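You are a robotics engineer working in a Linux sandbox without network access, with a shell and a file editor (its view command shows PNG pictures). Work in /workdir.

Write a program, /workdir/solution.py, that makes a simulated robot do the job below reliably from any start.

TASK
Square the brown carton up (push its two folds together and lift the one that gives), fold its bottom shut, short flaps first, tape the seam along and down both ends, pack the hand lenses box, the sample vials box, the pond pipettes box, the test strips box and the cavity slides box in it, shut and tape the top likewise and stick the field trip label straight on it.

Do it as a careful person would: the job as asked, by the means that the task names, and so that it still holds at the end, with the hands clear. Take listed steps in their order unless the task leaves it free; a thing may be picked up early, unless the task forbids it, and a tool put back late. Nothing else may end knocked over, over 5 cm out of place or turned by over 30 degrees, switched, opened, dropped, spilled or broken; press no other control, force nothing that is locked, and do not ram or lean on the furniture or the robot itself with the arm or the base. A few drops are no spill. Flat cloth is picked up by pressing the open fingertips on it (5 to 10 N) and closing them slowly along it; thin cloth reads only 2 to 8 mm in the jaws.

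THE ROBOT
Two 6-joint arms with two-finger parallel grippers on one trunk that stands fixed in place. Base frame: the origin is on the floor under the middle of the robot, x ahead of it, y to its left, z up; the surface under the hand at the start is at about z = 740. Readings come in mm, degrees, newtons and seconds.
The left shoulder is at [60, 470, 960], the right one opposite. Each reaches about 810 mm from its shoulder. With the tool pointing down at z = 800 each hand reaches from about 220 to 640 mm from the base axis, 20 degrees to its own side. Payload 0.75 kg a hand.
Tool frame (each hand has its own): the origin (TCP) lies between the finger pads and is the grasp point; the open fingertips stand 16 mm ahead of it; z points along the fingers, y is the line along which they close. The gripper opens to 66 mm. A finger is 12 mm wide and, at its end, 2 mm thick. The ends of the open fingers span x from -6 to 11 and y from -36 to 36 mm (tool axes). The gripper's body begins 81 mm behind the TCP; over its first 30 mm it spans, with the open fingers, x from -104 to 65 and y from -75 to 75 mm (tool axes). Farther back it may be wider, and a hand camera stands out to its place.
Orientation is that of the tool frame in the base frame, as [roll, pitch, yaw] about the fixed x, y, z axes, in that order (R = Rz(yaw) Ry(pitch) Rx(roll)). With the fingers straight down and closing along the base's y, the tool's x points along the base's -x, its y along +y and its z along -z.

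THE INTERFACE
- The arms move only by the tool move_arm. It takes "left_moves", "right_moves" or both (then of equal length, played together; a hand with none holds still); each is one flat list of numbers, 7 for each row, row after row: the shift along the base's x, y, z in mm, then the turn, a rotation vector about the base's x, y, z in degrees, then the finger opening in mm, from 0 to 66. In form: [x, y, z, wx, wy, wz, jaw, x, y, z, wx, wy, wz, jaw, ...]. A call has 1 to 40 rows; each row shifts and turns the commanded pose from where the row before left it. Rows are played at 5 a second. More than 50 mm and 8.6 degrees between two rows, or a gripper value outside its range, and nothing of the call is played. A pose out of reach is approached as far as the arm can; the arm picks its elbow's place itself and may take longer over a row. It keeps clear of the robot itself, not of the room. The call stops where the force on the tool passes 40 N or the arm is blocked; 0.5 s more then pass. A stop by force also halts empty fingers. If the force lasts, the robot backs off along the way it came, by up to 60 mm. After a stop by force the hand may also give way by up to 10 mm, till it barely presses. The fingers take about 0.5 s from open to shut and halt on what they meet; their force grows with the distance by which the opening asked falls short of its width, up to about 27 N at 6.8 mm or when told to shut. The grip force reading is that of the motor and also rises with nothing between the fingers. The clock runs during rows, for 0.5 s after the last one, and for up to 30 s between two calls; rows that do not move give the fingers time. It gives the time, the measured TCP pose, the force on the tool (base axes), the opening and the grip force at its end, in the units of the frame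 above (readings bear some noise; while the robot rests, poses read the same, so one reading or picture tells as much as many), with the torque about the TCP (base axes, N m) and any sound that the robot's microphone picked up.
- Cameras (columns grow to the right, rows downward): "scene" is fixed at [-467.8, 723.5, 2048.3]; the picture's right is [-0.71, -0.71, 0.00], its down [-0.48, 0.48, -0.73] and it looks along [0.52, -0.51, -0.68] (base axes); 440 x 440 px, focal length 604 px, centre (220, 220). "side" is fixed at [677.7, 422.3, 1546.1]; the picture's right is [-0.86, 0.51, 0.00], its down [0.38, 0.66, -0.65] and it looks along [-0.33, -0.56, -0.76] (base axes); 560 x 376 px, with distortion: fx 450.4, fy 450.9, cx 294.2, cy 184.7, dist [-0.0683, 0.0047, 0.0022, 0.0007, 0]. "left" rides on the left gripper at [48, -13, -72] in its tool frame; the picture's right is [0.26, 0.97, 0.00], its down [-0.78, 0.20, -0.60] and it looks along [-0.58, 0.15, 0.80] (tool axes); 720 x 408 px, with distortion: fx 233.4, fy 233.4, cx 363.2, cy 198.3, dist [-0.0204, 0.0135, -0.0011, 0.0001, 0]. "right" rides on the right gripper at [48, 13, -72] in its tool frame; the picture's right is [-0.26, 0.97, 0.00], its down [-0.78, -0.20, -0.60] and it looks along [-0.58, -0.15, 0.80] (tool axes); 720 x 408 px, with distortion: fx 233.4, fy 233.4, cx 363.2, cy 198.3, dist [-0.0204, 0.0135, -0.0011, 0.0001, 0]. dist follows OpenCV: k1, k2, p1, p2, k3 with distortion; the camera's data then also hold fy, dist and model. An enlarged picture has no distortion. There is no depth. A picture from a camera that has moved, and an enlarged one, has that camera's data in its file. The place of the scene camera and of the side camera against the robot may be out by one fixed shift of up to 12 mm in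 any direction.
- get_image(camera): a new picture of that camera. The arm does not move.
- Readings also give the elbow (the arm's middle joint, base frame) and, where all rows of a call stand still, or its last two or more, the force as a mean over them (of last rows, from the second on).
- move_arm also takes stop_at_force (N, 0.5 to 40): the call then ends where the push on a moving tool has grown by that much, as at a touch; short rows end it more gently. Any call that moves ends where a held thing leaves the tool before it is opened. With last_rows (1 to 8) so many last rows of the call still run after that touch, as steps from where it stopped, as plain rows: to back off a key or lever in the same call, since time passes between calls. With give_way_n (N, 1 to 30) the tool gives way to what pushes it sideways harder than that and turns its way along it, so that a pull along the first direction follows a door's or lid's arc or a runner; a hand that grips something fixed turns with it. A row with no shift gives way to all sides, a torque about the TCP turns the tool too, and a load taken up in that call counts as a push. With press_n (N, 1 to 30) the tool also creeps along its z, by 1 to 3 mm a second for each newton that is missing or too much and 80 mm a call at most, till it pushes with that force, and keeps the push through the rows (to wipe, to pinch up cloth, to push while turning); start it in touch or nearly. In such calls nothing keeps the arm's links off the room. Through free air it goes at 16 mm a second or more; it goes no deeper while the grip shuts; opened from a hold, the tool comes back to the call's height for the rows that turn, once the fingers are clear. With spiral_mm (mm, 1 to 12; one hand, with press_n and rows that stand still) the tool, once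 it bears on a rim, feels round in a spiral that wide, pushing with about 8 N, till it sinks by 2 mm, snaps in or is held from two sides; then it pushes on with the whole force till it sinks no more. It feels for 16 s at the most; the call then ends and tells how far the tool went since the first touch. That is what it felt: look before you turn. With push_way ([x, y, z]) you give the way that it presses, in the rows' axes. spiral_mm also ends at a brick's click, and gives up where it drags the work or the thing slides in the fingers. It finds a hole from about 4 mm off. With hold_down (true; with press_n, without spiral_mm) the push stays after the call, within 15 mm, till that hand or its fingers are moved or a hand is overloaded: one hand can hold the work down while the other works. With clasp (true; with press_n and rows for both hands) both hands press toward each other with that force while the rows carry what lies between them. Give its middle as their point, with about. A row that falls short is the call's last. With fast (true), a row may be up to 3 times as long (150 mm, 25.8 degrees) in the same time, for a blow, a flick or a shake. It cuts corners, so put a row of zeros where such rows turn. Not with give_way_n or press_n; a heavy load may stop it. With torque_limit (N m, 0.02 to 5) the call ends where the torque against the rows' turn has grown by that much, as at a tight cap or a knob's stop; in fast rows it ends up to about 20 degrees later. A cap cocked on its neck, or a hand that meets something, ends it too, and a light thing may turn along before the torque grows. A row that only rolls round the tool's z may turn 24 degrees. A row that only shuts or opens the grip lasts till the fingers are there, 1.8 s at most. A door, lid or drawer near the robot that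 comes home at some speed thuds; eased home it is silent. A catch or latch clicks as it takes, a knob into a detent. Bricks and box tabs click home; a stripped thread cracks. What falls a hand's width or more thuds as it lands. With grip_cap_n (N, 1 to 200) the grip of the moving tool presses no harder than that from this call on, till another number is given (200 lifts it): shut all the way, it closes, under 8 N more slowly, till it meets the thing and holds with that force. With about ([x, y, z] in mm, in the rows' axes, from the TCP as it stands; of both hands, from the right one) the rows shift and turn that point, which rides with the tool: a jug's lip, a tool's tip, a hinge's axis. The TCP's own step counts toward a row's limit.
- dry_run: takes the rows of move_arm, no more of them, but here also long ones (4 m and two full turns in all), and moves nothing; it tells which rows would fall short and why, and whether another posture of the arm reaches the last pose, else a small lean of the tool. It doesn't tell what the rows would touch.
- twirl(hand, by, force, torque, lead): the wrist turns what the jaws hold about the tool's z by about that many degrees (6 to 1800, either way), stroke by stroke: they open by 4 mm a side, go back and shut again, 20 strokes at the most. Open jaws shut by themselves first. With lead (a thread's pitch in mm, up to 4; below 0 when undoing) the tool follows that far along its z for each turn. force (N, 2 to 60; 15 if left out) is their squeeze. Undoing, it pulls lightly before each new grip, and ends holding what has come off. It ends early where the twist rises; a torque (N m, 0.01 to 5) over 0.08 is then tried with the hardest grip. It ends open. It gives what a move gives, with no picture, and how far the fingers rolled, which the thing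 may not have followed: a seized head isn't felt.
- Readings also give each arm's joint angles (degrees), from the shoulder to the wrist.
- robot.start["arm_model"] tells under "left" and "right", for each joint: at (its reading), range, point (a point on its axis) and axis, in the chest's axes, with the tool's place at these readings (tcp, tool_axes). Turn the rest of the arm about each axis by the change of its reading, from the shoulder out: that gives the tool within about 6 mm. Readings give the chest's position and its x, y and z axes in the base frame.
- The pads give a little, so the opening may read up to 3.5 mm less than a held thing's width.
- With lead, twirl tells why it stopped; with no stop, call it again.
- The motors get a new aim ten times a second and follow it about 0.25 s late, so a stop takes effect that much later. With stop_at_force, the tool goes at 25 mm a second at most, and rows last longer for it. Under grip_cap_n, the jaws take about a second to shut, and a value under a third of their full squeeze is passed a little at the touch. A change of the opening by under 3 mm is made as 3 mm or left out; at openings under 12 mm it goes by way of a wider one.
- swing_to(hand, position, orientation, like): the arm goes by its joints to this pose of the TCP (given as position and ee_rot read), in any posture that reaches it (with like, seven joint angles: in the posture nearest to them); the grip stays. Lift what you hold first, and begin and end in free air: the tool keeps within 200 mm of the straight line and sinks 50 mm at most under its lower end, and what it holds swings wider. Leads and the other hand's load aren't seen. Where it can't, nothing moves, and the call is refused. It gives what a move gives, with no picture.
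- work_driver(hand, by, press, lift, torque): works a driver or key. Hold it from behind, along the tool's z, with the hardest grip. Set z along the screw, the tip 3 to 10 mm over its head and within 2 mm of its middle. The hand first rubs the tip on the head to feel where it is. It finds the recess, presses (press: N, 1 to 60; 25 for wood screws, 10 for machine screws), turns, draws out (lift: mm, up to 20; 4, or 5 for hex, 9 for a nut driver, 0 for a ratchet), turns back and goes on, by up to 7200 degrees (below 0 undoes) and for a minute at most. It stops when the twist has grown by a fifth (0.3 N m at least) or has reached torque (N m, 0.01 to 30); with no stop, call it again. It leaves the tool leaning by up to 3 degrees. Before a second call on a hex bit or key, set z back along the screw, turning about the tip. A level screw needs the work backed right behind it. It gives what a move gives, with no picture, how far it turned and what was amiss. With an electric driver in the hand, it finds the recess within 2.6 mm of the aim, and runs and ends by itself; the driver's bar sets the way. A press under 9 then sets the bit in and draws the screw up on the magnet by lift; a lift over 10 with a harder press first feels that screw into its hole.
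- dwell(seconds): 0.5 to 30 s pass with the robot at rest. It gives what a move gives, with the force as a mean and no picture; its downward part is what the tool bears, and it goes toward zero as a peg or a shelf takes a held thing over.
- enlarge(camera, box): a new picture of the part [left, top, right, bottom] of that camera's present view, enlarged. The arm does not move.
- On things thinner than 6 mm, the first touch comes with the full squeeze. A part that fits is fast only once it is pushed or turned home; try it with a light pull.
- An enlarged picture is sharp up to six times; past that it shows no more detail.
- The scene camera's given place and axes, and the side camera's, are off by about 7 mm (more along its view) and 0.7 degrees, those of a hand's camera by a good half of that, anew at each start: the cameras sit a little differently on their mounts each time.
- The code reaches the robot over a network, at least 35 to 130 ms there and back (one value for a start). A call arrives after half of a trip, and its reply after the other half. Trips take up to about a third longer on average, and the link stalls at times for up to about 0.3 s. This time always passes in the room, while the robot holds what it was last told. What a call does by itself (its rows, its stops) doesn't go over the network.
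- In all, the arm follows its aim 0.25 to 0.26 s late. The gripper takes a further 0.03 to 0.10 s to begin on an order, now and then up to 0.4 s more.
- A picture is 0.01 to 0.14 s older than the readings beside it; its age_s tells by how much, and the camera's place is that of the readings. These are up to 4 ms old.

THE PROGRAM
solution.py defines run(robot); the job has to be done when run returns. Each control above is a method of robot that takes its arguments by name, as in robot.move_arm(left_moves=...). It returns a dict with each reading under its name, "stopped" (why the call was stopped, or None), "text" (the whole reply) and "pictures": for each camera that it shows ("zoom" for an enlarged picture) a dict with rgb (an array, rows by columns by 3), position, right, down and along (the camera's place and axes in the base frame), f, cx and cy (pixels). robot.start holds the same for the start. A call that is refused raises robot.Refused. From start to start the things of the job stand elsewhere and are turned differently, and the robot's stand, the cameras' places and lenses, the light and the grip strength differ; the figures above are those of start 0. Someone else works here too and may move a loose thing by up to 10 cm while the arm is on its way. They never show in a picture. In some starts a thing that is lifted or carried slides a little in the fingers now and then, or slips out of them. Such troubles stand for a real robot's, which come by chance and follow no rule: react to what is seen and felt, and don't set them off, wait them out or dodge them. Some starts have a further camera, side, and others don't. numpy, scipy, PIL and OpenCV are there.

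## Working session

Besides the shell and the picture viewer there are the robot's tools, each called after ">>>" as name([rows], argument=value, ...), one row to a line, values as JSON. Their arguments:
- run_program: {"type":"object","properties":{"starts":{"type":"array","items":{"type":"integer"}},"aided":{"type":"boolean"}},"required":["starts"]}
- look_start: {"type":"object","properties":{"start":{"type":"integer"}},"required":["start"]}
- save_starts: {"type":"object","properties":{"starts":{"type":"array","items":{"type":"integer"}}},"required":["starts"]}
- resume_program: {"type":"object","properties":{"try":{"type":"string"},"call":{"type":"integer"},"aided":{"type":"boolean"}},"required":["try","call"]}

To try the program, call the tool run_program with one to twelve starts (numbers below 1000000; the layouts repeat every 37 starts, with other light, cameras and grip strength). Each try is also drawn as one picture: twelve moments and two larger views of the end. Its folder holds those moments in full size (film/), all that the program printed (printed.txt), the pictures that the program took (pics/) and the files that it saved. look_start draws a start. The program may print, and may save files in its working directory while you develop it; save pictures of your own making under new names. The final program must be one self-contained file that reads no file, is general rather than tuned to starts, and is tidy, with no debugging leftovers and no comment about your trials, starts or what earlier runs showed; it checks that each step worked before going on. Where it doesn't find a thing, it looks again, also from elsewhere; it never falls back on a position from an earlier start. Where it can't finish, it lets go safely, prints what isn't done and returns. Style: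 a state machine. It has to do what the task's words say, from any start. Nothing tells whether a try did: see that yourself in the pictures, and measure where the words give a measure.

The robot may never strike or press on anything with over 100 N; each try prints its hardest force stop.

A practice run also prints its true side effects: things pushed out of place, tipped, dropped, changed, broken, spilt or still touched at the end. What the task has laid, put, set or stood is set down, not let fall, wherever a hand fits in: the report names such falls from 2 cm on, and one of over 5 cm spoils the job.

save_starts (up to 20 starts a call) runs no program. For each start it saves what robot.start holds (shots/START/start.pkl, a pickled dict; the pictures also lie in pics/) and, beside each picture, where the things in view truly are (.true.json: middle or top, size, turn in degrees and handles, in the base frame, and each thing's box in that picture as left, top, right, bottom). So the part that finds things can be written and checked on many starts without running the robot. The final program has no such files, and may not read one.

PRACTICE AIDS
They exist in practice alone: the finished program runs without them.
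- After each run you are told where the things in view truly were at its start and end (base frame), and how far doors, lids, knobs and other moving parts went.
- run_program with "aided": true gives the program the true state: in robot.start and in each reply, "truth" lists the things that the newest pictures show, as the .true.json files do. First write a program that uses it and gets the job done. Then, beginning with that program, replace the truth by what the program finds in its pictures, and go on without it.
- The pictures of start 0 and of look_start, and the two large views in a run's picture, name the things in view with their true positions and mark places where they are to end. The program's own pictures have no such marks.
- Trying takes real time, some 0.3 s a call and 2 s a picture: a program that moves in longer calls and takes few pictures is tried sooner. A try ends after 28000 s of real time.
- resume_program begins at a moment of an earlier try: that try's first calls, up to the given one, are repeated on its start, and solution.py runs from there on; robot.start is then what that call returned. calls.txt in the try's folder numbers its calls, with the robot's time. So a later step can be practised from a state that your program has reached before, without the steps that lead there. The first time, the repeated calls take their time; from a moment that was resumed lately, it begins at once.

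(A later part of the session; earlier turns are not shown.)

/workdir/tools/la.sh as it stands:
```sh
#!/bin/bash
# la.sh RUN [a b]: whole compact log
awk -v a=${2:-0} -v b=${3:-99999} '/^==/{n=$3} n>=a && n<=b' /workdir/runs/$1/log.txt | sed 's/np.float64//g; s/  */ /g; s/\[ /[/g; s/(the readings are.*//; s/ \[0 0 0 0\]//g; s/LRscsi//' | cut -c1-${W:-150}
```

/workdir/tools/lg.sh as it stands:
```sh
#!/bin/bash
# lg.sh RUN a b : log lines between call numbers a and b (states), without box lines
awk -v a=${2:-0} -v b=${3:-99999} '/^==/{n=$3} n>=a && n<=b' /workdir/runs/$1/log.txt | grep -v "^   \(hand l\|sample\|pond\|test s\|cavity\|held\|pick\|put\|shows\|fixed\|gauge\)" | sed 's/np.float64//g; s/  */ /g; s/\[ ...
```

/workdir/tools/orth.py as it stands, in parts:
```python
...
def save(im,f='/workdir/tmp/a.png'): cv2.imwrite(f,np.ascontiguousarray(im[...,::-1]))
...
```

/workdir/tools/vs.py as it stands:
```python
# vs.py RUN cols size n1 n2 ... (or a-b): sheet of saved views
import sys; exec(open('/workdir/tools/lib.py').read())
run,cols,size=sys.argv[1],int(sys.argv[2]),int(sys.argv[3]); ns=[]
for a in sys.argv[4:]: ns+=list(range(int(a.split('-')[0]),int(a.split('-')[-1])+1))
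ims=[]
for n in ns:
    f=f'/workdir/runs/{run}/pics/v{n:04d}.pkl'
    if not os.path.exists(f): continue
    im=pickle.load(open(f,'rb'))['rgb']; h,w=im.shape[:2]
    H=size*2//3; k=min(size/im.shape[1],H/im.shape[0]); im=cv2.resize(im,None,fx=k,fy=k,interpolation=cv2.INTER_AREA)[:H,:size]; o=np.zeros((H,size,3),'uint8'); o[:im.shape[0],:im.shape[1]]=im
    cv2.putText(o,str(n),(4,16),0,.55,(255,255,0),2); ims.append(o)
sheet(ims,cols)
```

```bash
cd /workdir; tools/la.sh 138_start19 | cut -c1-220 | head -40; cat src/eyes.py
```

```text
== tape_seam 749 t0
751 t1123 r p[353.6 -146. 1082.6] e[-1.1 1.1 6.7] F[4. 7. 6.] w21.8 heard=rip
 miss [0.2 3. -1.7] [2.3 -0.8 0.5] 0 -65 14
752 t1126 r p[354.2 -206.3 1071.1] e[-1.6 2.1 8.1] F[4. 5. 6.] w21.8 heard=rip
 miss [1. 1.4 -3.4] [2.4 1.3 0.5] 0 -40 14
753 t1128 r p[355.2 -272.3 1052.5] e[-0.1 3.1 8.4] F[5. 4. 4.] w21.8 heard=rip
 miss [3.1 -1.4 -6.2] [3.1 2.3 0.5] 0 -10 14
754 t1131 r p[353.4 -334.6 1030.1] e[0.2 2.3 8. ] F[1. 2. 6.] w22.1 heard=rip
 miss [-1.4 -0.8 -6.7] [5.3 1.4 0.5] 0 20 14
755 t1133 r p[352.8 -391. 992.9] e[1.4 0.9 1.2] F[1. 2. 5.] w22.7 heard=rip, rip
 miss [-1.2 2.2 -1.6] [4.3 0.8 0.5] 0 48 14
756 t1136 r p[353.5 -440.9 953.8] e[0.7 0. -0.2] F[-5. 4. 2.] w22.7 heard=rip
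 miss [-1.6 -0.1 -2. ] [3.4 2.3 0.5] 0 74 14
== tape_right_wall 757 t1137
 hang #762  232 0.61 d0.7 [26.6 6.1 2. 6.2 4.5] | true [25.7 6.5] roller err [4.3 3.2 -1.2]
 C #765 Lscsi 276 0.65 d1.3 up [370.7 -150.3 -89.4 87.9] [90 90 90 90] | err [2.4 -1.3 1.6 0.7] [90 90 90 90] 
767 t1150 r p[362.6 -473.9 935. ] e[0.1 1.5 0.2] F[-3. 5. 4.] w22.7 heard=rip
 miss [0.3 1.2 -2.1] [2.4 2.2 0.5] 0 97 14
 miss [-2.9 -3.9 1.9] [2.6 3.1 0.5] 0 130 10
 miss [-0. 0.9 -0.2] [0.6 0.3 1.8] 0 130 10
 miss [-0.5 -0.6 1.5] [0.5 0.9 1.7] 0 129 -15
771 t1158 l p[370.2 -25.8 805.9] e[12.7 11.9 -6.8] F[-5. 12. 4.] w0.0 r p[361.3 -492.8 901.9] e[1.1 -10. -4.1] F[1. -9. -1.] w22.1 heard=rip
 miss [-0.8 -2. 0.6] [0.2 0.5 2.7] 0 121 -29
772 t1160 l p[370.2 -26.1 805.9] e[12.7 11.6 -6.8] F[-4. 11. 3.] w0.0 r p[360. -475.9 913.1] e[1.3 -8.7 -1.5] F[5. -8. -10.] w22.4 heard=rip, snap, ri
 miss [0.3 0.6 -2.5] [0.2 -0.9 3.2] 0 121 -51
773 t1163 l p[370.5 -27. 805.9] e[11.3 9.4 -6.3] F[-4. 9. 4.] w0.0 r p[360.2 -432.3 962.3] e[0.1 -6.5 -3.2] F[6. -8. -7.] w22.7 heard=rip
 miss [0.7 -1.9 -1.3] [0.2 -0.4 1.4] 0 121 -52
774 t1165 l p[370.3 -27.1 805.4] e[8.5 7.2 -6. ] F[0. 5. 3.] w0.0 r p[358.4 -387. 994.2] e[-0.2 -7.8 -4.6] F[2. -5. -9.] w22.7 heard=snap
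 miss [-1.7 -2.6 -1.8] [0.2 -1.7 0.5] 0 121 -54
 miss [-7.1 -7.8 -4.3] [0.2 -3.6 -0.7] 0 123 -54
== put_gun_back 777 t1171


ANYWHERE = {"carton": ((150, -450), (640, 100)), "box": ((170, -420), (760, 480)),
            "gun": ((220, -780), (620, -330)), "label": ((400, -300), (800, 200))}


def round_about(point, reach=150):
    return np.asarray(point[:2]) - reach, np.asarray(point[:2]) + reach


class Eyes:
    """Finds the things in the pictures that were last taken. A finder gives None for what does not show."""

    def __init__(self, rig):
        self.rig, self.seen, self.casts, self.fixes = rig, [], {}, {}
        self.lenses = {camera: View(picture, rig.arms.get(camera)) for camera, picture in rig.robot.start["pictures"].items()}

    def look(self, camera, point=None, size=0.0):
        """A new picture: all of it, or a ball of this size round a point, enlarged. None if that is out of sight."""
        lens, box = self.lenses[camera], None
        if camera in HANDS:
            arm = self.rig.arms[camera]
            lens.read_joints = arm.read_joints
            lens.correct(arm.offsets, arm.mount)
        if point is not None:
            middle, radius = lens.project(point), max(size / 2 * lens.f / np.linalg.norm(point - lens.eye), 30)
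            box = np.clip([*(middle - radius), *(middle + radius)], 0, (lens.width, lens.height) * 2)
            if min(box[2:] - box[:2]) < min(radius * 0.6, 100):
                return None
        view = self.rig.look(camera, None if camera in HANDS and (point is None or radius > 90) else box)
        view.cast, view.place = self.casts.get(camera, view.cast), self.fixes.get(camera, HERE) @ view.place
        return view

    def glance(self, point, size, keep=False):
        """New pictures of a ball from all cameras whose places are known."""
        views = [self.look(camera, point, size) for camera in (*HANDS, *self.fixes)]
        self.seen = self.seen * keep + [view for view in views if view]

    def calibrate_hands(self):
        misses = calibrate(self.rig, self.seen)
        log("   cal", len(misses), np.median(misses), np.mean(misses < 1))  # dev
        if np.mean(misses < 1.0) < 0.6:
            raise Trouble("the hand cameras' pictures do not agree")
        for hand in HANDS:
            self.casts[hand] = colour_cast([view for view in self.seen if view.hand == hand])
        for view in self.seen:
            view.cast, view.paints = self.casts[view.hand], {}

    def calibrate_fixed(self, parts, points):
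        """Finds the true places of the fixed cameras from known things, which lie round these points."""
        for camera, lens in self.lenses.items():
            views = [] if camera in HANDS else [view for point in points for view in [self.look(camera, point, 560)] if view]
            if not views:
                continue
            self.casts[camera] = colour_cast(views)
            for view in views:
                view.cast, view.doubt = self.casts[camera], 0.1

            def error(numbers):
                return pose(from_rotvec(numbers[:3] / 20), lens.eye + numbers[3:]) @ pose(None, -lens.eye)

            def shape(numbers):
                return [(name, moved(own, error(numbers)), moved(hiding, error(numbers))) for name, own, hiding in parts]

            fit = Fit(views, shape, np.zeros(6), (14, 14, 14, 10, 10, 10), 55.0)
            log("   fixed", camera, fit.numbers, fit.hits, round(fit.share, 2), fit.doubts)  # dev
            if fit.hits > 150 and fit.share > 0.4:
                self.fixes[camera] = inverse(error(fit.numbers))

    def mat(self, carton):
        """The mat under the flat carton."""
        guesses = [level(carton.x + x, carton.y + 20, 0, MAT - 0.5) for x in range(-100, 101, 25)]
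        fits = [fit_level(self.seen, [("dim", MAT_TOP, [])], T, (30, 30, 1, 0.3), 32, panel_blocks(carton)) for T in guesses]
        fit = self.first_good([max(fits, key=lambda fit: fit.hits)], 100, 0.18, 1.5)
        log("   mat", self.last.numbers, self.last.hits, self.last.share, sorted(f.hits for f in fits))  # dev
        return fit and fit.pose

    def first_good(self, fits, hits, share, doubt):
        """The first of these fits that has met enough of its outline to be sure of its place."""
        for fit in fits:
            self.last = fit  # dev
            if fit.hits >= hits and fit.share >= share and fit.doubts[:3].max() <= doubt:
                return fit
        return None

    def carton(self, guess, anywhere=False, opening=4.0, flaps=8.0, share=0.55, doubt=1.6):
        """The carton near the guess; opening and flaps tell by how many degrees those may be out."""
        flaps *= guess.stance != "lying"
        how = dict(opening=opening * (guess.opening > 10 or opening > 10), flaps=np.full(4, flaps))

        def refined(fit):
            other = likeliest_flaps(self.seen, fit.carton) if flaps > 20 else fit.carton
            return fit if other is fit.carton else max(fit, fit_carton(self.seen, other, **how), key=lambda fit: fit.score)

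        def fits():
            if not anywhere:
                yield refined(fit_carton(self.seen, guess, **how))
            yaws = np.arange(-150, -29, 5) if anywhere else guess.yaw + np.arange(-40, 41, 5)
            region = ANYWHERE["carton"] if anywhere else round_about((guess.x, guess.y))
            yield refined(fit_carton(self.seen, search_carton(self.seen, guess, *region, yaws), 32.0, **how))

        fit = self.first_good(fits(), 40, share, doubt)
        return fit and fit.carton

    def box(self, name, guess, hiding):
        def fits():
            if guess is not None:
                yield fit_box(self.seen, name, guess, hiding, trust=3.0)
            taken = list(hiding)
            for region in ([] if guess is None else [round_about(guess[:2, 3])]) + [ANYWHERE["box"]] * 3:
                T = search_box(self.seen, name, *region, taken)
                yield fit_box(self.seen, name, T, hiding)
                taken.append(block(T, -BOXES[name] / 2, BOXES[name] / 2))

        fit = self.first_good(fits(), 25, 0.55, 2.5)
        return fit and fit.pose

    def level_thing(self, kind, guess):
        """The gun or the label as it lies."""
        looks, seek, spread = {"gun": (GUN_LOOKS, search_gun, 1.0), "label": (LABEL_LOOKS, search_label, 1.5)}[kind]

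        def fits():
            if guess is not None:
                yield fit_level(self.seen, looks, guess, (20, 20, 15, spread))
            yield fit_level(self.seen, looks, seek(self.seen, *ANYWHERE[kind]), (20, 20, 15, spread))

        fit = self.first_good(fits(), 40, 0.33 if kind == "label" else 0.4, 2.0)
        return fit and (level(*fit.numbers) if kind == "label" else fit.pose)

    def fallen_gun(self, hiding):
        fit = self.first_good([fit_fallen_gun(self.seen, (180, -900), (720, 60), hiding)], 120, 0.42, 2.0)
        return fit and fit.pose

    def gun_in_hand(self, guess, unsure=False):
        """The numbers of how the gun hangs in the right jaws."""
        tool = self.rig.right.pose
        self.glance(apply(tool, (20, 0, 100)), 380)
        doubts = ((12, 4, 2, 6, 3), 20.0) if unsure else ((3, 4, 1, 3, 1.5), 12.0)

        def best(cameras):
            views = [view for view in self.seen if view.hand in cameras]
            fit = fit_gun_in_hand(views, tool, guess, *doubts)
            for by in (-12, 12, -26, -42) if unsure else ():
                other = fit_gun_in_hand(views, tool, np.add(guess, (by, 0, 0, 0, 0)), *doubts)
                if other.hits > 1.25 * fit.hits:
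                    fit = fit_gun_in_hand(views, tool, other.numbers, *doubts)
            return fit

        fit = self.first_good(map(best, (["right", None], ["right"])), 40, 0.35, 2.5)
        return fit and fit.numbers

    def box_in_hand(self, hand, name, held):
        """The tool's pose in the frame of the box that it holds, with what the box has slid."""
        view = self.look(hand)
        self.seen = [view]
        fit = self.first_good([fit_box_in_hand(self.seen, name, view.tool @ inverse(held))], 15, 0.65, 4.0)
        return fit and shifted(held, -fit.numbers[1:])

    def label_in_hand(self, hand, pinch):
        """The tool's pose in the frame of the label that it holds."""
        tool = self.rig.arms[hand].pose
        fit = self.first_good([fit_label_in_hand([view for view in self.seen if view.hand != hand], tool @ inverse(pinch))],
                              25, 0.22, 3.0)
        return fit and inverse(fit.pose) @ tool

    def label_at(self, L):
        """The label, if it lies flat near L."""
        fit = self.first_good([fit_level(self.seen, LABEL_LOOKS, L, (12, 12, 8, 1.0))], 40, 0.36, 2.0)
        return fit and fit.pose

    def bare_places(self, carton):
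        """Which parts of the seam show no tape."""
        B, end, top = carton.rim, LONG / 2 + CARD + 0.5, CARD / 2 + 0.5
        solid = [block(B, (1.5 - end, -SHORT / 2 - 3, -WALL), (end - 1.5, SHORT / 2 + 3, top - 1))]
        steps = np.linspace(-1, 1, 5)[:, None]
        stretches = [("the seam", vec(u, 0, top) + 8 * steps * X) for u in range(-90, 91, 10)]
        stretches += [(f"the {hand} wall", vec(SIDE[hand] * end, 0, z) + 4 * steps * Z) for hand in HANDS for z in (-14, -24, -34)]
        shown = [max(band_shows(view, apply(B, points), B[:3, 1], solid) for view in self.seen) for _, points in stretches]
        log("   tape", *[round(100 * v) for v in shown])  # dev
        return sorted({name for (name, _), share in zip(stretches, shown) if share < 0.05})

    def box_shows(self, name, T):
        """Whether the top of a box is seen at T."""
        top = [(x, y, 1) for x in np.linspace(-0.8, 0.8, 9) for y in (-0.3, 0.1, 0.5, 0.8)]
        shares = [cover([view], name, apply(T, BOXES[name] / 2 * top)) for view in self.seen]
        log("   shows", name, *[np.sum(share * weight) / max(weight.sum(), 6) for share, weight in shares])  # dev
        return any(np.sum(share * weight) > 0.4 * max(weight.sum(), 6) for share, weight in shares)
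```

```bash
cd /workdir; tools/lg.sh 134_start18 987 1040 | cut -c1-220 | head -40; grep -n "def fit_label_in_hand" -B3 -A16 src/shapes.py; grep -n "LABEL" src/room.py src/model.py src/shapes.py | head -20; python3 tools/vs.py 134_start18 4 400 1012-1024
```

```text
== fetch_label 987 t0
 field trip l #993 LRscsi 127 0.53 d1.6 [651.7 -79.4 818.1 -110.4] | err [-0.3 0.6 3.1 0.7] 
 label plan right 34 38 [-2.6 9.7 0. ]
 field trip l #998 LRscsi 145 0.60 d1.1 [650.9 -79.9 818.1 -110.4] | err [-1.1 0.1 3.1 0.7] 
 LABEL 1004 w 0.3 tip [622.1 -71.7 831.1] e [2. -3.1 -1.3] [655. -82. 827.] yaw -111 tilt 3 [815.0, 838.0] rip snap rip snap
 field trip l #1009 LRscsi 5 0.02 d11.3 NONE | true [619. -67. 881.] -110.08 46
== lay_label 1009 t0
 C #1016 LRscsi 309 0.82 d0.8 up [364.3 -150.7 -94.3 88.4] [90 90 90 90] | err [0.1 0.2 -0.2 0.4] [90 90 90 90] 
 label held #1020 LRscsi 26 0.11 d1.4 [0.2 -3.3 -5.7 7.7 -1. ]
 lookout label left
 label held #1025 scsiLRscsi 79 0.17 d0.9 [0.4 -3.8 -5.5 7. -1.1]
 lookout label left
 label held #1030 scsiLRscsi 118 0.17 d0.8 [0.1 -3.9 -5. 6.9 -1.2]
 lookout label left
 label held #1035 scsiLRscsi 157 0.17 d0.8 [0.6 -3.8 -4.2 4. -0.3]
!! TROUBLE lay_label 1035 the label is not to be seen
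 PEEK 1036 Bt=90 Bw=92 Ft=90 Lb=90 Lt=90 Lw=88 Rt=90 Rw=88 hand[-37.4 1.9 -70. ]t0 samp[32.9 1. -69. ]t0 pond[1.1 -2.3 -38. ]t4 test[-50.1 -16.1 -40. ]t0 cavi[56.3 -17.4 
== take_stock 1036 t0
 C #1043 Lscsi 252 0.87 d1.5 up [363.5 -151.2 -93.9 88.6] [83 88 84 90] | err [-0.8 -0.7 0.3 0.6] [90 90 84 90] 
 C #1049 LRscsi 446 0.83 d0.8 up [365. -150.9 -94.1 87.9] [86 89 84 89] | err [0.7 0. -0. -0.1] [90 90 90 90] 
164-    return Fit(views, shape, np.zeros(4), (6, 10, 1.5, 4), 14.0, 4.0)
165-
166-
167:def fit_label_in_hand(views, T):
168-    """Fits how a held label is turned and shifted from the pose T, and how far it droops."""
169-    def slid(numbers):
170-        return placed(rot(Z, numbers[0]), LABEL_PINCH, LABEL_PINCH + (numbers[1], numbers[2], 0))
171-
172-    def shape(numbers):
173-        drooping = placed(rot(X, -numbers[3]), LABEL_PINCH, LABEL_PINCH + numbers[4] * Z)
174-        return [("white", moved(LABEL_WHITE, T @ slid(numbers) @ drooping), [])]
175-
176-    fit = Fit(views, shape, (0, 0, 0, 6, 0), (3, 4, 4, 5, 2), 14.0, 4.0)
177-    fit.pose = T @ slid(fit.numbers)
178-    return fit
179-
180-
181-def band_shows(view, points, across, hiding):
182-    """By how much a band along these points differs in colour from the card on both sides, as far as it is in sight."""
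183-    spots = np.asarray(points)[:, None] + np.array([-43, -40, -37, -11, -7, 7, 11, 37, 40, 43])[:, None] * across
src/model.py:16:LABEL_HALF, LABEL_BEND, LABEL_PINCH = vec(32, 50, 0.2), vec(0, -17, 0), vec(0, -37, 0)
src/shapes.py:28:LABEL_WHITE = [block(HERE, -LABEL_HALF, LABEL_HALF - 13 * Y)]
src/shapes.py:33:GUN_LEVEL, LABEL_LEVEL = TABLE + 29.0, TABLE + 75.5
src/shapes.py:75:LABEL_LOOKS = [("white", LABEL_WHITE, [])]
src/shapes.py:84:    parts = [("white", LABEL_LEVEL, LABEL_WHITE, 1.0), ("dark", LABEL_LEVEL, FEEDER_TOP, 1.5)]
src/shapes.py:85:    return level(*search(views, parts, np.arange(-160, -19, 7), low, high)[0], LABEL_LEVEL)
src/shapes.py:170:        return placed(rot(Z, numbers[0]), LABEL_PINCH, LABEL_PINCH + (numbers[1], numbers[2], 0))
src/shapes.py:173:        drooping = placed(rot(X, -numbers[3]), LABEL_PINCH, LABEL_PINCH + numbers[4] * Z)
src/shapes.py:174:        return [("white", moved(LABEL_WHITE, T @ slid(numbers) @ drooping), [])]
```

View /workdir/tmp/a.png

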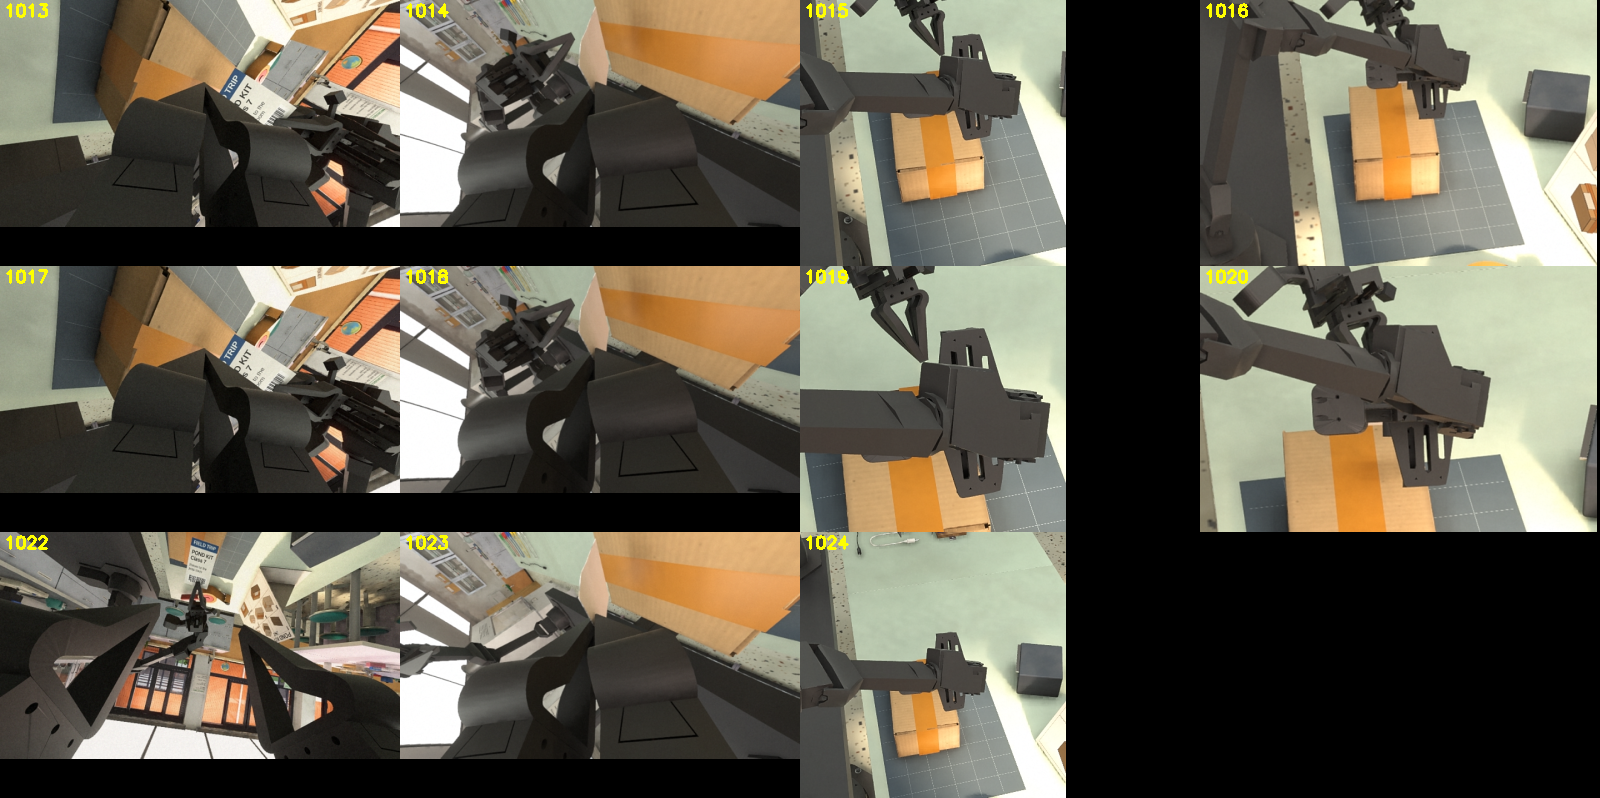

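```bash
cd /workdir; cat src/sight.py; cat tools/req.py
```

```text
# Hue and its leeway (degrees), and the least saturation in plain light and in glare, in the plane of
# log(red / green) and log(green / blue).
PAINTS = {"card": (58, 34, 0.21, 0.21), "tape": (66, 16, 0.72, 0.72), "red": (3, 24, 0.3, 0.22), "mat": (-132, 40, 0.13, 0.13),
          "hand lenses": (150, 30, 0.27, 0.25), "sample vials": (85, 13, 0.27, 0.2), "pond pipettes": (50, 22, 0.33, 0.17),
          "test strips": (-62, 32, 0.25, 0.14), "cavity slides": (-126, 28, 0.3, 0.17)}
TABLE_TINT = vec(-0.06, 0.08)
EDGES = np.array([s for s in itertools.product((-1, 0, 1), repeat=3) if s.count(0) == 1], float)


def ramp(values, low, high):
    return np.clip((values - low) / (high - low), 0, 1).astype(np.float32)


def tint_of(rgb):
    return -np.diff(np.log(rgb + np.float32(8)), axis=-1)


def colour_cast(views):
    """A camera's cast, from how it shows the bare table."""
    spots = np.array([(x, y, TABLE) for x in range(290, 700, 15) for y in range(-660, 420, 15)])
    seen = np.vstack([sample(view.rgb, pixels[view.sees(pixels)]) for view in views for pixels in [view.project(spots)]])
    tints = tint_of(seen[(seen.min(1) > 105) & (seen.max(1) < 245)]) - TABLE_TINT
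    tints = tints[np.linalg.norm(tints, axis=1) < 0.25]
    return np.median(tints, axis=0) if len(tints) > 50 else np.zeros(2)


def paint(view, name):
    """How much each pixel has the colour of this name, from 0 to 1."""
    if name not in view.paints:
        smooth = cv2.GaussianBlur(view.rgb.astype(np.float32), (0, 0), 0.7)
        a, b = np.moveaxis(tint_of(smooth) - view.cast, -1, 0)
        strength, light = np.hypot(a, b), smooth.max(-1)
        if name == "robot":
            found = ramp(strength, 0.22, 0.14) * ramp(light, 125, 95) * (1 - paint(view, "mat") * ramp(light, 50, 70))
        elif name == "white":
            found = ramp(smooth.min(-1), 115, 175)
        elif name == "stripe":
            found = ramp(smooth.min(-1), 90, 130) * ramp(b - a, 0.1, 0.04) * ramp(strength, 0.2, 0.12)
        elif name == "dark":
            found = ramp(light, 150, 110) * ramp(strength, 0.4, 0.3)
        elif name == "dim":
            found = ramp(np.log(smooth[..., :2].mean(-1) + 1), np.log(245), np.log(70))
        else:
            hue, leeway, plain, glaring = PAINTS[name]
            least = plain + (glaring - plain) * ramp(light, 205, 240)
            off = np.abs(wrap(np.degrees(np.arctan2(b, a)) - hue))
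            found = ramp(off, leeway * 1.25, leeway * 0.75) * ramp(strength, least * 0.7, least * 1.4)
        view.paints[name] = found
    return view.paints[name]


def moved(blocks, T):
    return [(into @ inverse(T), half) for into, half in blocks]


def first_hit(eye, points, blocks):
    """How far along each ray from the eye through a point it meets a block: 1 at the point, infinite if never."""
    if not len(blocks):
        return np.full(len(points), np.inf)
    into, half = map(np.array, zip(*blocks))
    start = (into[:, :3, :3] @ eye + into[:, :3, 3])[..., None]
    way = into[:, :3, :3] @ (points - eye).T + 1e-9
    a, b = (-half[..., None] - start) / way, (half[..., None] - start) / way
    enter, leave = np.minimum(a, b).max(1), np.maximum(a, b).min(1)
    return np.where((enter < leave) & (enter > 0), enter, np.inf).min(0)


def outline(view, own, hiding, spacing):
    """Points on the outline that blocks have in a view: their block, their place in it and in the room, and the way out."""
    into, half = map(np.array, zip(*own))
    eye = into[:, :3, :3] @ view.eye + into[:, :3, 3]
    part, edge = np.nonzero((EDGES * eye[:, None] > half[:, None]).sum(2) == 1)
    along = 1 - np.abs(EDGES[edge])
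    counts = np.round(2 * (half[part] * along).sum(1) / spacing).astype(int)
    shares = np.concatenate([(np.arange(n) + 0.5) / max(n, 1) * 2 - 1 for n in counts] + [[]])
    part, edge, along = (np.repeat(a, counts, axis=0) for a in (part, edge, along))
    local = (EDGES[edge] + along * shares[:, None]) * half[part]
    out = np.cross(along, local - eye[part])
    out *= (np.sign((out * local).sum(1)) / np.linalg.norm(out, axis=1))[:, None]
    points = np.einsum("nji,nj->ni", into[part, :3, :3], local - into[part, :3, 3])
    out = np.einsum("nji,nj->ni", into[part, :3, :3], out)
    keep = view.sees(view.project(points), 4) & (first_hit(view.eye, points - out, hiding) > 0.995)
    for beyond in (1.0, 5.0):
        keep &= np.isinf(first_hit(view.eye, points + beyond * out, own))
    return part[keep], local[keep], points[keep], out[keep]


def find_edges(view, name, points, out, reach):
    """How far out from each point the paint ends, whether it does, and whether the robot is in the way."""
    grain = np.median(np.linalg.norm(points - view.eye, axis=1)) / view.f
    step = max(reach / 24, 0.5 * grain, 0.25)
    wide = int(np.ceil(max(3.5, 2.5 * grain) / step))
    steps = (np.arange(-wide - int(reach / step), wide + int(reach / step)) + 0.5) * step
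    pixels = view.project(points[:, None] + steps[:, None] * out[:, None])

    def means(values):
        sums = np.pad(np.cumsum(values, axis=1), ((0, 0), (1, 0)))
        runs = (sums[:, wide:] - sums[:, :-wide]) / wide
        return runs[:, :-wide], runs[:, wide:]

    inside, outside = means(sample(paint(view, name), pixels))
    blind = ~view.sees(pixels) | (name not in ("white", "dim") and sample(paint(view, "robot"), pixels) > 0.5)
    covered = np.maximum(*means(blind)) > 0.45
    offsets = steps[wide - 1:len(steps) - wide] + step / 2
    drop = (inside - outside) * ~covered
    rows, best = np.arange(len(points)), (drop * (1 - 0.4 * (offsets / reach) ** 2)).argmax(1)
    found = (drop[rows, best] > 0.2 + 0.25 * inside[rows, best]) & (best > 0) & (best < len(offsets) - 1)
    return offsets[best], found, ~found & covered[:, len(offsets) // 2], grain


class Fit:
    """The numbers with which a shape's outlines best meet those in the pictures.

    shape(numbers) lists the parts, each as the name of a paint, its blocks and the blocks that may hide them.
    """

    def __init__(self, views, shape, guess, spread, reach=20.0, spacing=7.0):
        self.views, self.shape, self.spacing = views, shape, spacing
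        self.guess, self.spread = np.array(guess, float), np.array(spread, float)
        self.numbers = self.guess.copy()
        while reach > 4:
            self.improve(reach)
            reach *= 0.62
        self.improve(4.0)
        self.improve(3.5)

    def improve(self, reach):
        size, parts = len(self.numbers), self.shape(self.numbers)
        nudged = [self.shape(self.numbers + d) for d in np.eye(size) * 0.05]
        rows, misses, noise, looked = [np.zeros((0, size + 2 * len(self.views)))], [[]], [[]], 0
        for k, (name, own, hiding) in enumerate(parts):
            frames = np.linalg.inv([[into for into, _ in other[k][1]] for other in nudged])
            for j, view in enumerate(self.views):
                part, local, points, out = outline(view, own, hiding, self.spacing)
                if len(points) < 3:
                    continue
                offsets, found, covered, grain = find_edges(view, name, points, out, reach)
                after = np.einsum("knij,nj->kni", frames[..., :3, :3][:, part], local) + frames[..., :3, 3][:, part]
                row = np.zeros((len(points), rows[0].shape[1]))
                row[:, :size] = ((after - points) * out).sum(2).T / 0.05
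                row[:, size + 2 * j:size + 2 * j + 2] = out @ view.place[:3, :2] * view.doubt
                rows.append(row[found])
                misses.append(offsets[found])
                noise.append(np.full(found.sum(), np.hypot(1.5, 1.5 * grain)))
                looked += np.sum(~covered)
        J, misses, noise = np.vstack(rows), np.concatenate(misses), np.concatenate(noise)
        prior = np.concatenate([self.spread, np.ones(2 * len(self.views))]) ** -2.0
        pull = np.pad(self.guess - self.numbers, (0, 2 * len(self.views))) * prior
        change = np.zeros(len(prior))
        for scale in np.geomspace(reach, max(reach / 6, 1.0), 5):
            weights = 1 / (1 + ((misses - J @ change) / scale) ** 2) ** 2 / noise ** 2
            normal = J.T @ (J * weights[:, None]) + np.diag(prior)
            change = np.linalg.solve(normal, J.T @ (misses * weights) + pull)
        self.numbers = self.numbers + change[:size]
        self.doubts = np.sqrt(np.diag(np.linalg.inv(normal)))[:size]
        self.hits = int(np.sum(np.abs(misses - J @ change) < 2.2))
        self.share, self.score = self.hits / max(looked, 1), 3 * self.hits - 2 * looked


def cover(views, name, points, hiding=()):
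    """How much of this paint the views show at each point, and how many of them see the point."""
    total, weight = np.zeros(len(points)), np.zeros(len(points))
    for view in views:
        pixels = view.project(points)
        seen = view.sees(pixels) & (first_hit(view.eye, points, hiding) > 0.999)
        sight = seen * ramp(view.f / np.linalg.norm(points - view.eye, axis=1), 0.15, 0.6)
        if name != "dark":
            sight = sight * (1 - sample(paint(view, "robot"), pixels))
        total, weight = total + sight * sample(paint(view, name), pixels), weight + sight
    return total / np.maximum(weight, 1e-6), weight


def search(views, parts, yaws, low, high, cell=5.0, taken=()):
    """The level place between two corners where flat patches of paint best show; with it, how well they do.

    Each part is a paint, a height, the blocks that have the paint, and how much it counts.
    """
    xs, ys = (np.arange(a, b, cell) for a, b in zip(low, high))
    floor = np.stack(np.meshgrid(xs, ys, indexing="ij"), -1).reshape(-1, 2)
    radius = max(np.linalg.norm(into[:2, 3]) + np.linalg.norm(half[:2]) for part in parts for into, half in part[2]) + 15
    near = np.arange(-int(radius / cell), int(radius / cell) + 1) * cell
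    patch = np.stack(np.meshgrid(near, near, [0.0], indexing="ij"), -1).reshape(-1, 3)
    scores = np.zeros((len(yaws), len(xs), len(ys)))
    for name, height, blocks, counts in parts:
        points = np.column_stack([floor, np.full(len(floor), height)])
        share, weight = cover(views, name, points)
        shown = share * weight / (weight + 0.3)
        for z in (height, TABLE + 5) if taken else ():
            shown *= distances(points + (z - height) * Z, taken).min(0) > 3
        for score, yaw in zip(scores, yaws):
            away = distances(patch @ rot(Z, yaw), blocks).min(0).reshape(len(near), -1)
            inside, ring = away <= 0, (away > 3) & (away < 15)
            kernel = inside / inside.sum() - 0.5 * ring / ring.sum()
            score += counts * cv2.filter2D(shown.reshape(len(xs), -1), -1, kernel, borderType=cv2.BORDER_CONSTANT)
    k, i, j = np.unravel_index(scores.argmax(), scores.shape)
    return vec(xs[i], ys[j], yaws[k]), scores.max()
# replay saved vision queries: req.py 'RUNGLOB' KINDS [a-b]   (import for queries())
import sys; exec(open('/workdir/tools/lib.py').read())
def log(*a,**k):
    if not QUIET: print(*[round(float(x),2) if isinstance(x,(float,np.floating)) else x for x in a])
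QUIET=False
class Stub: pass
def queries(pat,kinds=None,lo=0,hi=10**6):
    for run in sorted(glob.glob('/workdir/runs/'+pat)):
        st=sorted(glob.glob(run+'/state_*.pkl'),key=lambda f:int(f.split('_')[-1][:-4]))
        if not st: continue
        d=pickle.load(open(st[-1],'rb')); cache={}
        if 'eyes' not in d: continue
        def view(n):
            if n not in cache:
                if len(cache)>40: cache.clear()
                v=asview(pickle.load(open(f'{run}/pics/v{n:04d}.pkl','rb'))); cache[n]=v
                if v.hand: v.correct(d['arms'][v.hand]['offsets'],d['arms'][v.hand]['mount']); v.cast=d['eyes']['casts'].get(v.hand,v.cast)
            return cache[n]
        for f in sorted(glob.glob(run+'/pics/q*.pkl'),key=lambda f:[int(x) for x in os.path.basename(f)[1:-4].split('_')]):
            n=int(os.path.basename(f)[1:5]); kind,a,ns,T=pickle.load(open(f,'rb'))
            if (kinds and kind not in kinds) or not lo<=n<=hi: continue
            e=DevEyes.__new__(DevEyes); e.rig=Stub(); e.rig.n=n; e.rig.truth=e.rig.fresh=T; e.seen=[view(k) for k in ns]; e.casts,e.fixes=d['eyes']['casts'],d['eyes']['fixes']
            e.q=lambda kind,*a,e=e:f'#{e.rig.n} '+''.join(v.cam[:2] if not v.hand else v.cam[0].upper() for v in e.seen[-6:])+f' {e.last.hits} {e.last.share:.2f} d{e.last.doubts[:3].max():.1f}'
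            e.glance=lambda *a,**k:None; e.look=lambda *a,e=e,**k:e.seen[0]; arm=Stub(); e.rig.right=arm; e.rig.arms={h:arm for h in HANDS}; arm.pose=a[-1] if len(a) else None
            yield os.path.basename(run),n,kind,a,e
def redo(kind,a,e):
    if kind=='carton': return e.carton(ascarton(a[0]),**a[1])
    if kind=='box': return e.box(*a)
    if kind in('gun','label'): return e.level_thing(kind,*a)
    if kind=='hang': return e.gun_in_hand(*a[:2])
    if kind=='held': return e.box_in_hand(*a[:3])
    if kind=='lheld': return e.label_in_hand(*a[:2])
    if kind=='lat': return e.label_at(*a)
    if kind=='tape': e.last=Stub(); e.q=lambda *a:''; return e.bare_places(ascarton(a[0]))
if __name__=='__main__' and sys.argv[0].endswith('req.py'):
    r=[int(x) for x in sys.argv[3].split('-')] if len(sys.argv)>3 else [0,10**6]; last=None
    for run,n,kind,a,e in queries(sys.argv[1],sys.argv[2].split(','),r[0],r[-1]):
        if run!=last: print('##',run); last=run
        redo(kind,a,e)
```

```bash
cd /workdir; grep -H "label held" runs/1[0-3]*/log.txt | sed 's#runs/##; s#/log.txt:##' | tr -s ' ' | cut -c1-120 | awk 'NR<=75'; grep -H "label on carton" runs/1[0-3]*/log.txt | sed 's#runs/##; s#/log.txt:##' | tr -s ' ' | cut -c1-100
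```

```text
108_start13 label held #970 LRscsi 49 0.21 d1.2 [-0.5 -1.2 -1.5 8.3 -1.3]
108_start13 label held #975 scsiLRscsi 132 0.29 d0.9 [-1. -1.4 -0.7 7.8 -1.3]
108_start27 label held #1114 LRscsi 59 0.26 d1.2 [ 0.2 1.6 -0.1 2.7 -2.2]
108_start42 label held #855 LRscsi 86 0.38 d1.3 [0.2 0.4 3.5 3.8 0.4]
116_start0 label held #825 LRscsi 111 0.49 d0.8 [ 0.5 0.5 -0.1 6. 0.6]
116_start2 label held #1253 LRscsi 122 0.54 d0.9 [ 1. -2.7 -3.4 6.3 -1.3]
116_start31 label held #784 LRscsi 64 0.28 d1.2 [-0. -2.6 -3.6 3.6 -0.4]
116_start35 label held #1407 LRscsi 50 0.22 d1.0 [-0.5 1.5 -1.3 12.3 -1.6]
116_start35 label held #1412 scsiLRscsi 120 0.26 d0.9 [-1.2 1.5 -0.1 12.4 -1.3]
119_start7 label held #1090 Lscsi 30 0.20 d2.3 [ 1.2 -8. -0.6 3. 0.6]
119_start7 label held #1095 scsiLRscsi 119 0.31 d1.1 [-0.3 0.2 -3.1 3.5 0.4]
119_start9 label held #922 LRscsi 57 0.25 d1.1 [-0.4 -2.5 -3.8 8.5 -0.2]
134_start14 label held #749 LRscsi 93 0.41 d1.0 [-0.9 -0.4 -3.9 6.3 -2.1]
134_start18 label held #1020 LRscsi 26 0.11 d1.4 [ 0.2 -3.3 -5.7 7.7 -1. ]
134_start18 label held #1025 scsiLRscsi 79 0.17 d0.9 [ 0.4 -3.8 -5.5 7. -1.1]
134_start18 label held #1030 scsiLRscsi 118 0.17 d0.8 [ 0.1 -3.9 -5. 6.9 -1.2]
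134_start18 label held #1035 scsiLRscsi 157 0.17 d0.8 [ 0.6 -3.8 -4.2 4. -0.3]
134_start18 label held #1061 LRscsi 3 0.01 d4.0 [-0.1 0. -1. 5.1 0.1]
134_start18 label held #1066 scsiLRscsi 19 0.04 d2.1 [-1.1 4.4 -0.4 4.4 -0.2]
134_start18 label held #1071 scsiLRscsi 27 0.04 d1.9 [-1. 4.5 0.6 2.9 -0.1]
134_start18 label held #1076 scsiLRscsi 121 0.13 d1.9 [-0. 7.4 1.5 0.6 -8.6]
134_start18 label held #1102 LRscsi 15 0.07 d2.2 [-3.4 6.1 -2.4 10.3 -0.5]
134_start18 label held #1107 scsiLRscsi 24 0.05 d2.3 [-4.4 6.4 -2.2 10.5 -0.5]
134_start18 label held #1112 scsiLRscsi 56 0.08 d1.5 [-6.1 5.1 -2.6 9.8 -0.8]
134_start18 label held #1117 scsiLRscsi 100 0.11 d1.4 [-6.5 6.2 -2.8 4. -7.6]
134_start18 label held #1143 LRscsi 11 0.05 d2.9 [-3.8 5.8 2.6 10.1 -1.5]
134_start18 label held #1148 scsiLRscsi 30 0.07 d3.8 [-5.5 5.7 0.9 10.5 -1.1]
134_start18 label held #1153 scsiLRscsi 62 0.09 d1.7 [-7.9 4.8 6.8 6.7 -5.5]
134_start18 label held #1158 scsiLRscsi 99 0.11 d1.8 [-7.2 5.7 3.7 4.4 -8.3]
134_start18 label held #1184 LRscsi 17 0.07 d2.4 [-3.2 6.5 -2.3 10.8 -0.5]
134_start18 label held #1189 scsiLRscsi 26 0.06 d2.4 [-3. 6.9 -2.3 11.7 -0.6]
134_start18 label held #1194 scsiLRscsi 52 0.08 d1.7 [-5.6 4.6 -2.3 10.9 -0.9]
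134_start18 label held #1199 scsiLRscsi 103 0.11 d1.5 [-7.5 5.3 -2.2 4. -8.5]
134_start18 label held #1225 LRscsi 14 0.06 d2.5 [-2.9 6.3 -1. 12.1 -0.7]
134_start18 label held #1230 scsiLRscsi 25 0.05 d2.4 [-2.8 6.5 -1.3 12.6 -0.8]
134_start18 label held #1235 scsiLRscsi 42 0.06 d1.8 [-5.3 4. -0.6 10. -0.7]
134_start18 label held #1240 scsiLRscsi 101 0.11 d1.4 [-8.1 4.9 -2. 5.1 -8.3]
134_start19 label held #828 LRscsi 35 0.15 d1.4 [-0. -0.3 -7. 9.6 -0.6]
134_start19 label held #833 scsiLRscsi 111 0.24 d1.0 [-0.5 -1. -3.9 9.2 -0.8]
108_start13 label on carton [ 2.8 31.8 2.5] -0.27
108_start27 label on carton [ 0.7 32.5 2.5] 0.27
108_start42 label on carton [ 1.6 35.2 2.5] -0.91
116_start0 label on carton [-1.4 31.6 2.5] 0.17
116_start2 label on carton [ 0.4 33.9 2.5] -0.3
116_start31 label on carton [-2.7 33.3 2.5] 0.7
116_start35 label on carton [ 0. 29.6 2.5] 0.4
119_start7 label on carton [-2.7 32.6 2.5] -0.66
119_start9 label on carton [ 1.4 33.5 2.5] 0.4
134_start14 label on carton [-3.3 33.7 2.5] -0.72
134_start19 label on carton [-3.5 29.5 2.5] 0.09
```

```bash
cd /workdir; cat src/worker.py; tools/lg.sh 134_start18 1036 1130 | cut -c1-200 | head -40
```

```text
OTHER = dict(zip(HANDS, HANDS[::-1]))
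FEEDER = (-62, -27, -80), (62, 96, 1)
ROUND_FEEDER = [((-68, -36, -80), (68, 96, 6)), ((-36, -55, -4), (36, 0, 4))]


class Worker:
    """Knows where the things are, looks for them, and moves the arms among them."""

    def __init__(self, rig, eyes):
        self.rig, self.eyes = rig, eyes
        self.carton, self.boxes, self.gun, self.label, self.edge = None, {}, None, None, None
        self.load, self.exits, self.busy = {}, {}, set()

    def box_blocks(self, *left_out):
        return [block(T, -BOXES[name] / 2, BOXES[name] / 2) for name, T in self.boxes.items() if name not in left_out]

    def things(self, *left_out):
        """The fixed and the loose things as obstacles."""
        blocks = FIXTURES + self.box_blocks(*left_out)
        if self.carton and "carton" not in left_out:
            blocks += self.carton.blocks()
        if self.gun is not None and "gun" not in left_out:
            blocks += [block(self.gun, *part) for part in GUN_PARTS]
        if self.label is not None:
            blocks.append(block(self.label, *FEEDER))
            if "label" not in left_out:
                blocks += [block(self.label, *part) for part in ROUND_FEEDER]
        return blocks

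    def go(self, hand, joints, jaw=None, without=()):
        arm, other = self.rig.arms[hand], self.rig.arms[OTHER[hand]]
        blocks = self.things(*without) + arm_blocks(other.hand, other.joints, other.width)
        on_tool = np.vstack([hand_skin(max(arm.width, jaw or 0)), self.load.get(hand, np.zeros((0, 3)))])
        way = find_way(hand, arm.goal_joints, joints, on_tool, blocks)
        arm.jaw = arm.jaw if jaw is None else float(jaw)
        self.rig.sweep({hand: way})

    def begin(self, hand, poses, jaw=None, without=()):
        """Brings a hand through free air to the first of these poses, in a posture that serves for all of them."""
        joints, spare = best_posture(hand, poses)
        if spare < -2:
            raise Trouble(f"the {hand} arm cannot reach {poses[0][:3, 3].round()}")
        self.go(hand, joints, jaw, without)

    def park(self, *hands):
        for hand in hands:
            if np.abs(self.rig.arms[hand].goal_joints - PARKED[hand]).max() > 3:
                self.go(hand, PARKED[hand])
            if hand in self.rig.adrift:
                self.rig.renew(hand)

    def look_out(self, hand, T):
        """Brings a hand to a pose that keeps well clear of everything, if it does."""
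        joints, spare = best_posture(hand, [T])
        other = self.rig.arms[OTHER[hand]]
        blocks = self.things() + arm_blocks(other.hand, other.joints, other.width)
        if spare < 3 or clearance(arm_skin(hand, joints, hand_skin(OPEN)), blocks) < 40:
            return False
        with contextlib.suppress(Trouble):
            self.go(hand, joints, OPEN)
            return True
        return False

    def find(self, name, finder, point, size, fresh=True):
        """What a finder makes of pictures from here or, failing that, from elsewhere."""
        if fresh:
            self.eyes.glance(point, size)
        found = finder()
        nearer = sorted(set(HANDS) - self.busy, key=lambda hand: np.linalg.norm(point - SHOULDER[hand]))
        outlooks = [(hand, T, point) for pair in zip(*(lookouts(hand, point) for hand in nearer)) for hand, T in zip(nearer, pair)]
        outlooks += [(hand, T, at) for hand in nearer for y in (150, 480) for at in [vec(420, SIDE[hand] * y, TABLE)]
                     for T in itertools.islice(lookouts(hand, at), 0, None, 3)]
        for hand, T, at in outlooks:
            if found is None and self.look_out(hand, T):
                log("   lookout", name, hand)  # dev
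                self.eyes.glance(at, size + 300, keep=True)
                found = finder()
        if found is None:
            raise Trouble(f"the {name} is not to be seen")
        return found

    def find_carton(self, *guesses, size=480, **doubts):
        def finder():
            return next(filter(None, (self.eyes.carton(guess, **doubts) for guess in guesses)), None)

        self.carton = guesses[0]
        self.carton = self.find("carton", finder, self.carton.pose[:3, 3], size)

    def measure_carton(self, guess=None, **doubts):
        """Measures the carton as well as can be while the hands stay where they are; gives its rim frame."""
        guess = guess or self.carton
        self.eyes.glance(guess.pose[:3, 3], 480)
        found = self.eyes.carton(guess, doubt=5.0, **doubts)
        if not (found or self.eyes.carton(guess, share=0.3, doubt=20.0, **doubts)):
            raise Trouble("the carton does not show where it should")
        self.carton = found or guess
        return self.carton.rim

    def confirm_carton(self, **doubts):
        """Looks again before the hands touch the carton; gives its rim frame."""
        distance, turn = gap(self.carton.rim, self.measure_carton(**doubts))
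        if distance > 14 or turn > 6:
            raise Trouble("the carton is not where it was")
        return self.carton.rim

    def find_box(self, name, fresh=True):
        guess = self.boxes.get(name)
        hiding = self.carton.blocks() + self.box_blocks(name)
        point = vec(400, 150, TABLE) if guess is None else guess[:3, 3]
        self.boxes[name] = self.find(name + " box", lambda: self.eyes.box(name, guess, hiding), point, 260, fresh)

    def find_level(self, kind, guess, fresh=True):
        point = np.append(np.mean(ANYWHERE[kind], axis=0), TABLE) if guess is None else guess[:3, 3]
        return self.find(kind, lambda: self.eyes.level_thing(kind, guess), point, {"gun": 400, "label": 200}[kind], fresh)

    def leave(self, hand):
        """Takes a hand out of the work by the way that was noted when it went in: jaw openings, each with its poses."""
        for jaw, poses in self.exits.pop(hand, ()):
            if jaw != self.rig.arms[hand].jaw:
                self.rig.grip(hand, jaw)
            self.rig.move(**{hand: poses}, step=10)

    def draw_back(self, hand):
        """Opens a hand a little and takes it away from the work: back along its fingers, unless they lie flat, and up."""
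        arm = self.rig.arms[hand]
        with contextlib.suppress(Trouble):
            self.leave(hand)
        if arm.jaw < 10 and arm.width > 1:
            with contextlib.suppress(Trouble):
                self.rig.grip(hand, min(arm.width + 14, OPEN), grip_cap_n=FULL_GRIP_N)
        flat = arm.width < 1 and arm.pose[2, 2] > -0.55
        for shift in (40 * Z if flat else 10 * Z - 50 * arm.pose[:3, 2], 70 * Z):
            if clearance(apply(arm.pose, hand_skin(arm.width)), self.things()) < 40:
                with contextlib.suppress(Trouble):
                    self.rig.move(**{hand: [arm.pose, shifted(arm.pose, shift)]}, step=12)
== take_stock 1036 t0
 C #1043 Lscsi 252 0.87 d1.5 up [363.5 -151.2 -93.9 88.6] [83 88 84 90] | err [-0.8 -0.7 0.3 0.6] [90 90 84 90] 
 C #1049 LRscsi 446 0.83 d0.8 up [365. -150.9 -94.1 87.9] [86 89 84 89] | err [0.7 0. -0. -0.1] [90 90 90 90] 
== lay_label 1051 t1347
 C #1057 LRscsi 246 0.76 d0.7 up [364.9 -151.7 -94. 87.6] [86 89 84 89] | err [0.6 -0.8 0.1 -0.4] [90 90 90 90] 
 label held #1061 LRscsi 3 0.01 d4.0 [-0.1 0. -1. 5.1 0.1]
 lookout label left
 label held #1066 scsiLRscsi 19 0.04 d2.1 [-1.1 4.4 -0.4 4.4 -0.2]
 lookout label left
 label held #1071 scsiLRscsi 27 0.04 d1.9 [-1. 4.5 0.6 2.9 -0.1]
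 lookout label left
 label held #1076 scsiLRscsi 121 0.13 d1.9 [-0. 7.4 1.5 0.6 -8.6]
!! TROUBLE lay_label 1076 the label is not to be seen
 PEEK 1077 Bt=90 Bw=92 Ft=90 Lb=90 Lt=90 Lw=88 Rt=90 Rw=88 hand[-38.3 1.5 -69. ]t0 samp[32. 0.2 -69. ]t0 pond[0.1 -3. -38. ]t4 test[-51.1 -16.4 -40. ]t0 cavi[55.3 -18.3 -
== take_stock 1077 t0
 C #1084 Lscsi 233 0.84 d1.4 up [363.3 -150.9 -93.8 89.1] [82 88 81 -76] | err [-1. -0.4 0.4 1.1] [90 90 81 90] 
 C #1090 LRscsi 410 0.80 d0.8 up [364.6 -151.9 -94.1 87.3] [80 84 84 10] | err [0.4 -1. -0.1 -0.7] [90 90 90 90] 
== lay_label 1092 t1398
 C #1098 LRscsi 236 0.79 d0.7 up [365. -152.8 -94.1 86.3] [80 84 84 10] | err [0.8 -1.9 -0.1 -1.7] [90 90 90 90] 
 label held #1102 LRscsi 15 0.07 d2.2 [-3.4 6.1 -2.4 10.3 -0.5]
 lookout label left
 label held #1107 scsiLRscsi 24 0.05 d2.3 [-4.4 6.4 -2.2 10.5 -0.5]
 lookout label left
 label held #1112 scsiLRscsi 56 0.08 d1.5 [-6.1 5.1 -2.6 9.8 -0.8]
 lookout label left
 label held #1117 scsiLRscsi 100 0.11 d1.4 [-6.5 6.2 -2.8 4. -7.6]
!! TROUBLE lay_label 1117 the label is not to be seen
 PEEK 1118 Bt=90 Bw=92 Ft=90 Lb=90 Lt=90 Lw=88 Rt=90 Rw=88 hand[-39.4 1.1 -69. ]t0 samp[30.8 0. -69. ]t0 pond[-1. -3.2 -38. ]t4 test[-52.2 -16.8 -40. ]t0 cavi[54.2 -18.4 
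== take_stock 1118 t0
 C #1125 Lscsi 233 0.80 d1.3 up [363.4 -150.9 -93.7 89.2] [82 86 81 16] | err [-0.9 -0.3 0.5 1.2] [90 90 81 90] 
 C #1131 LRscsi 424 0.81 d0.8 up [364.5 -151.7 -94. 87.8] [81 83 84 11] | err [0.3 -0.8 0. -0.2] [90 90 90 90] 
```

```bash
cd /workdir; python3 tools/vs.py 134_start18 4 400 1037-1075 >/dev/null; python3 - <<'E'
from PIL import Image
im=Image.open('/workdir/tmp/a.png'); print(im.size); im.resize((im.width*3//4,im.height*3//4)).save('/workdir/tmp/a.png')
E
```

```text
(1600, 1862)
```

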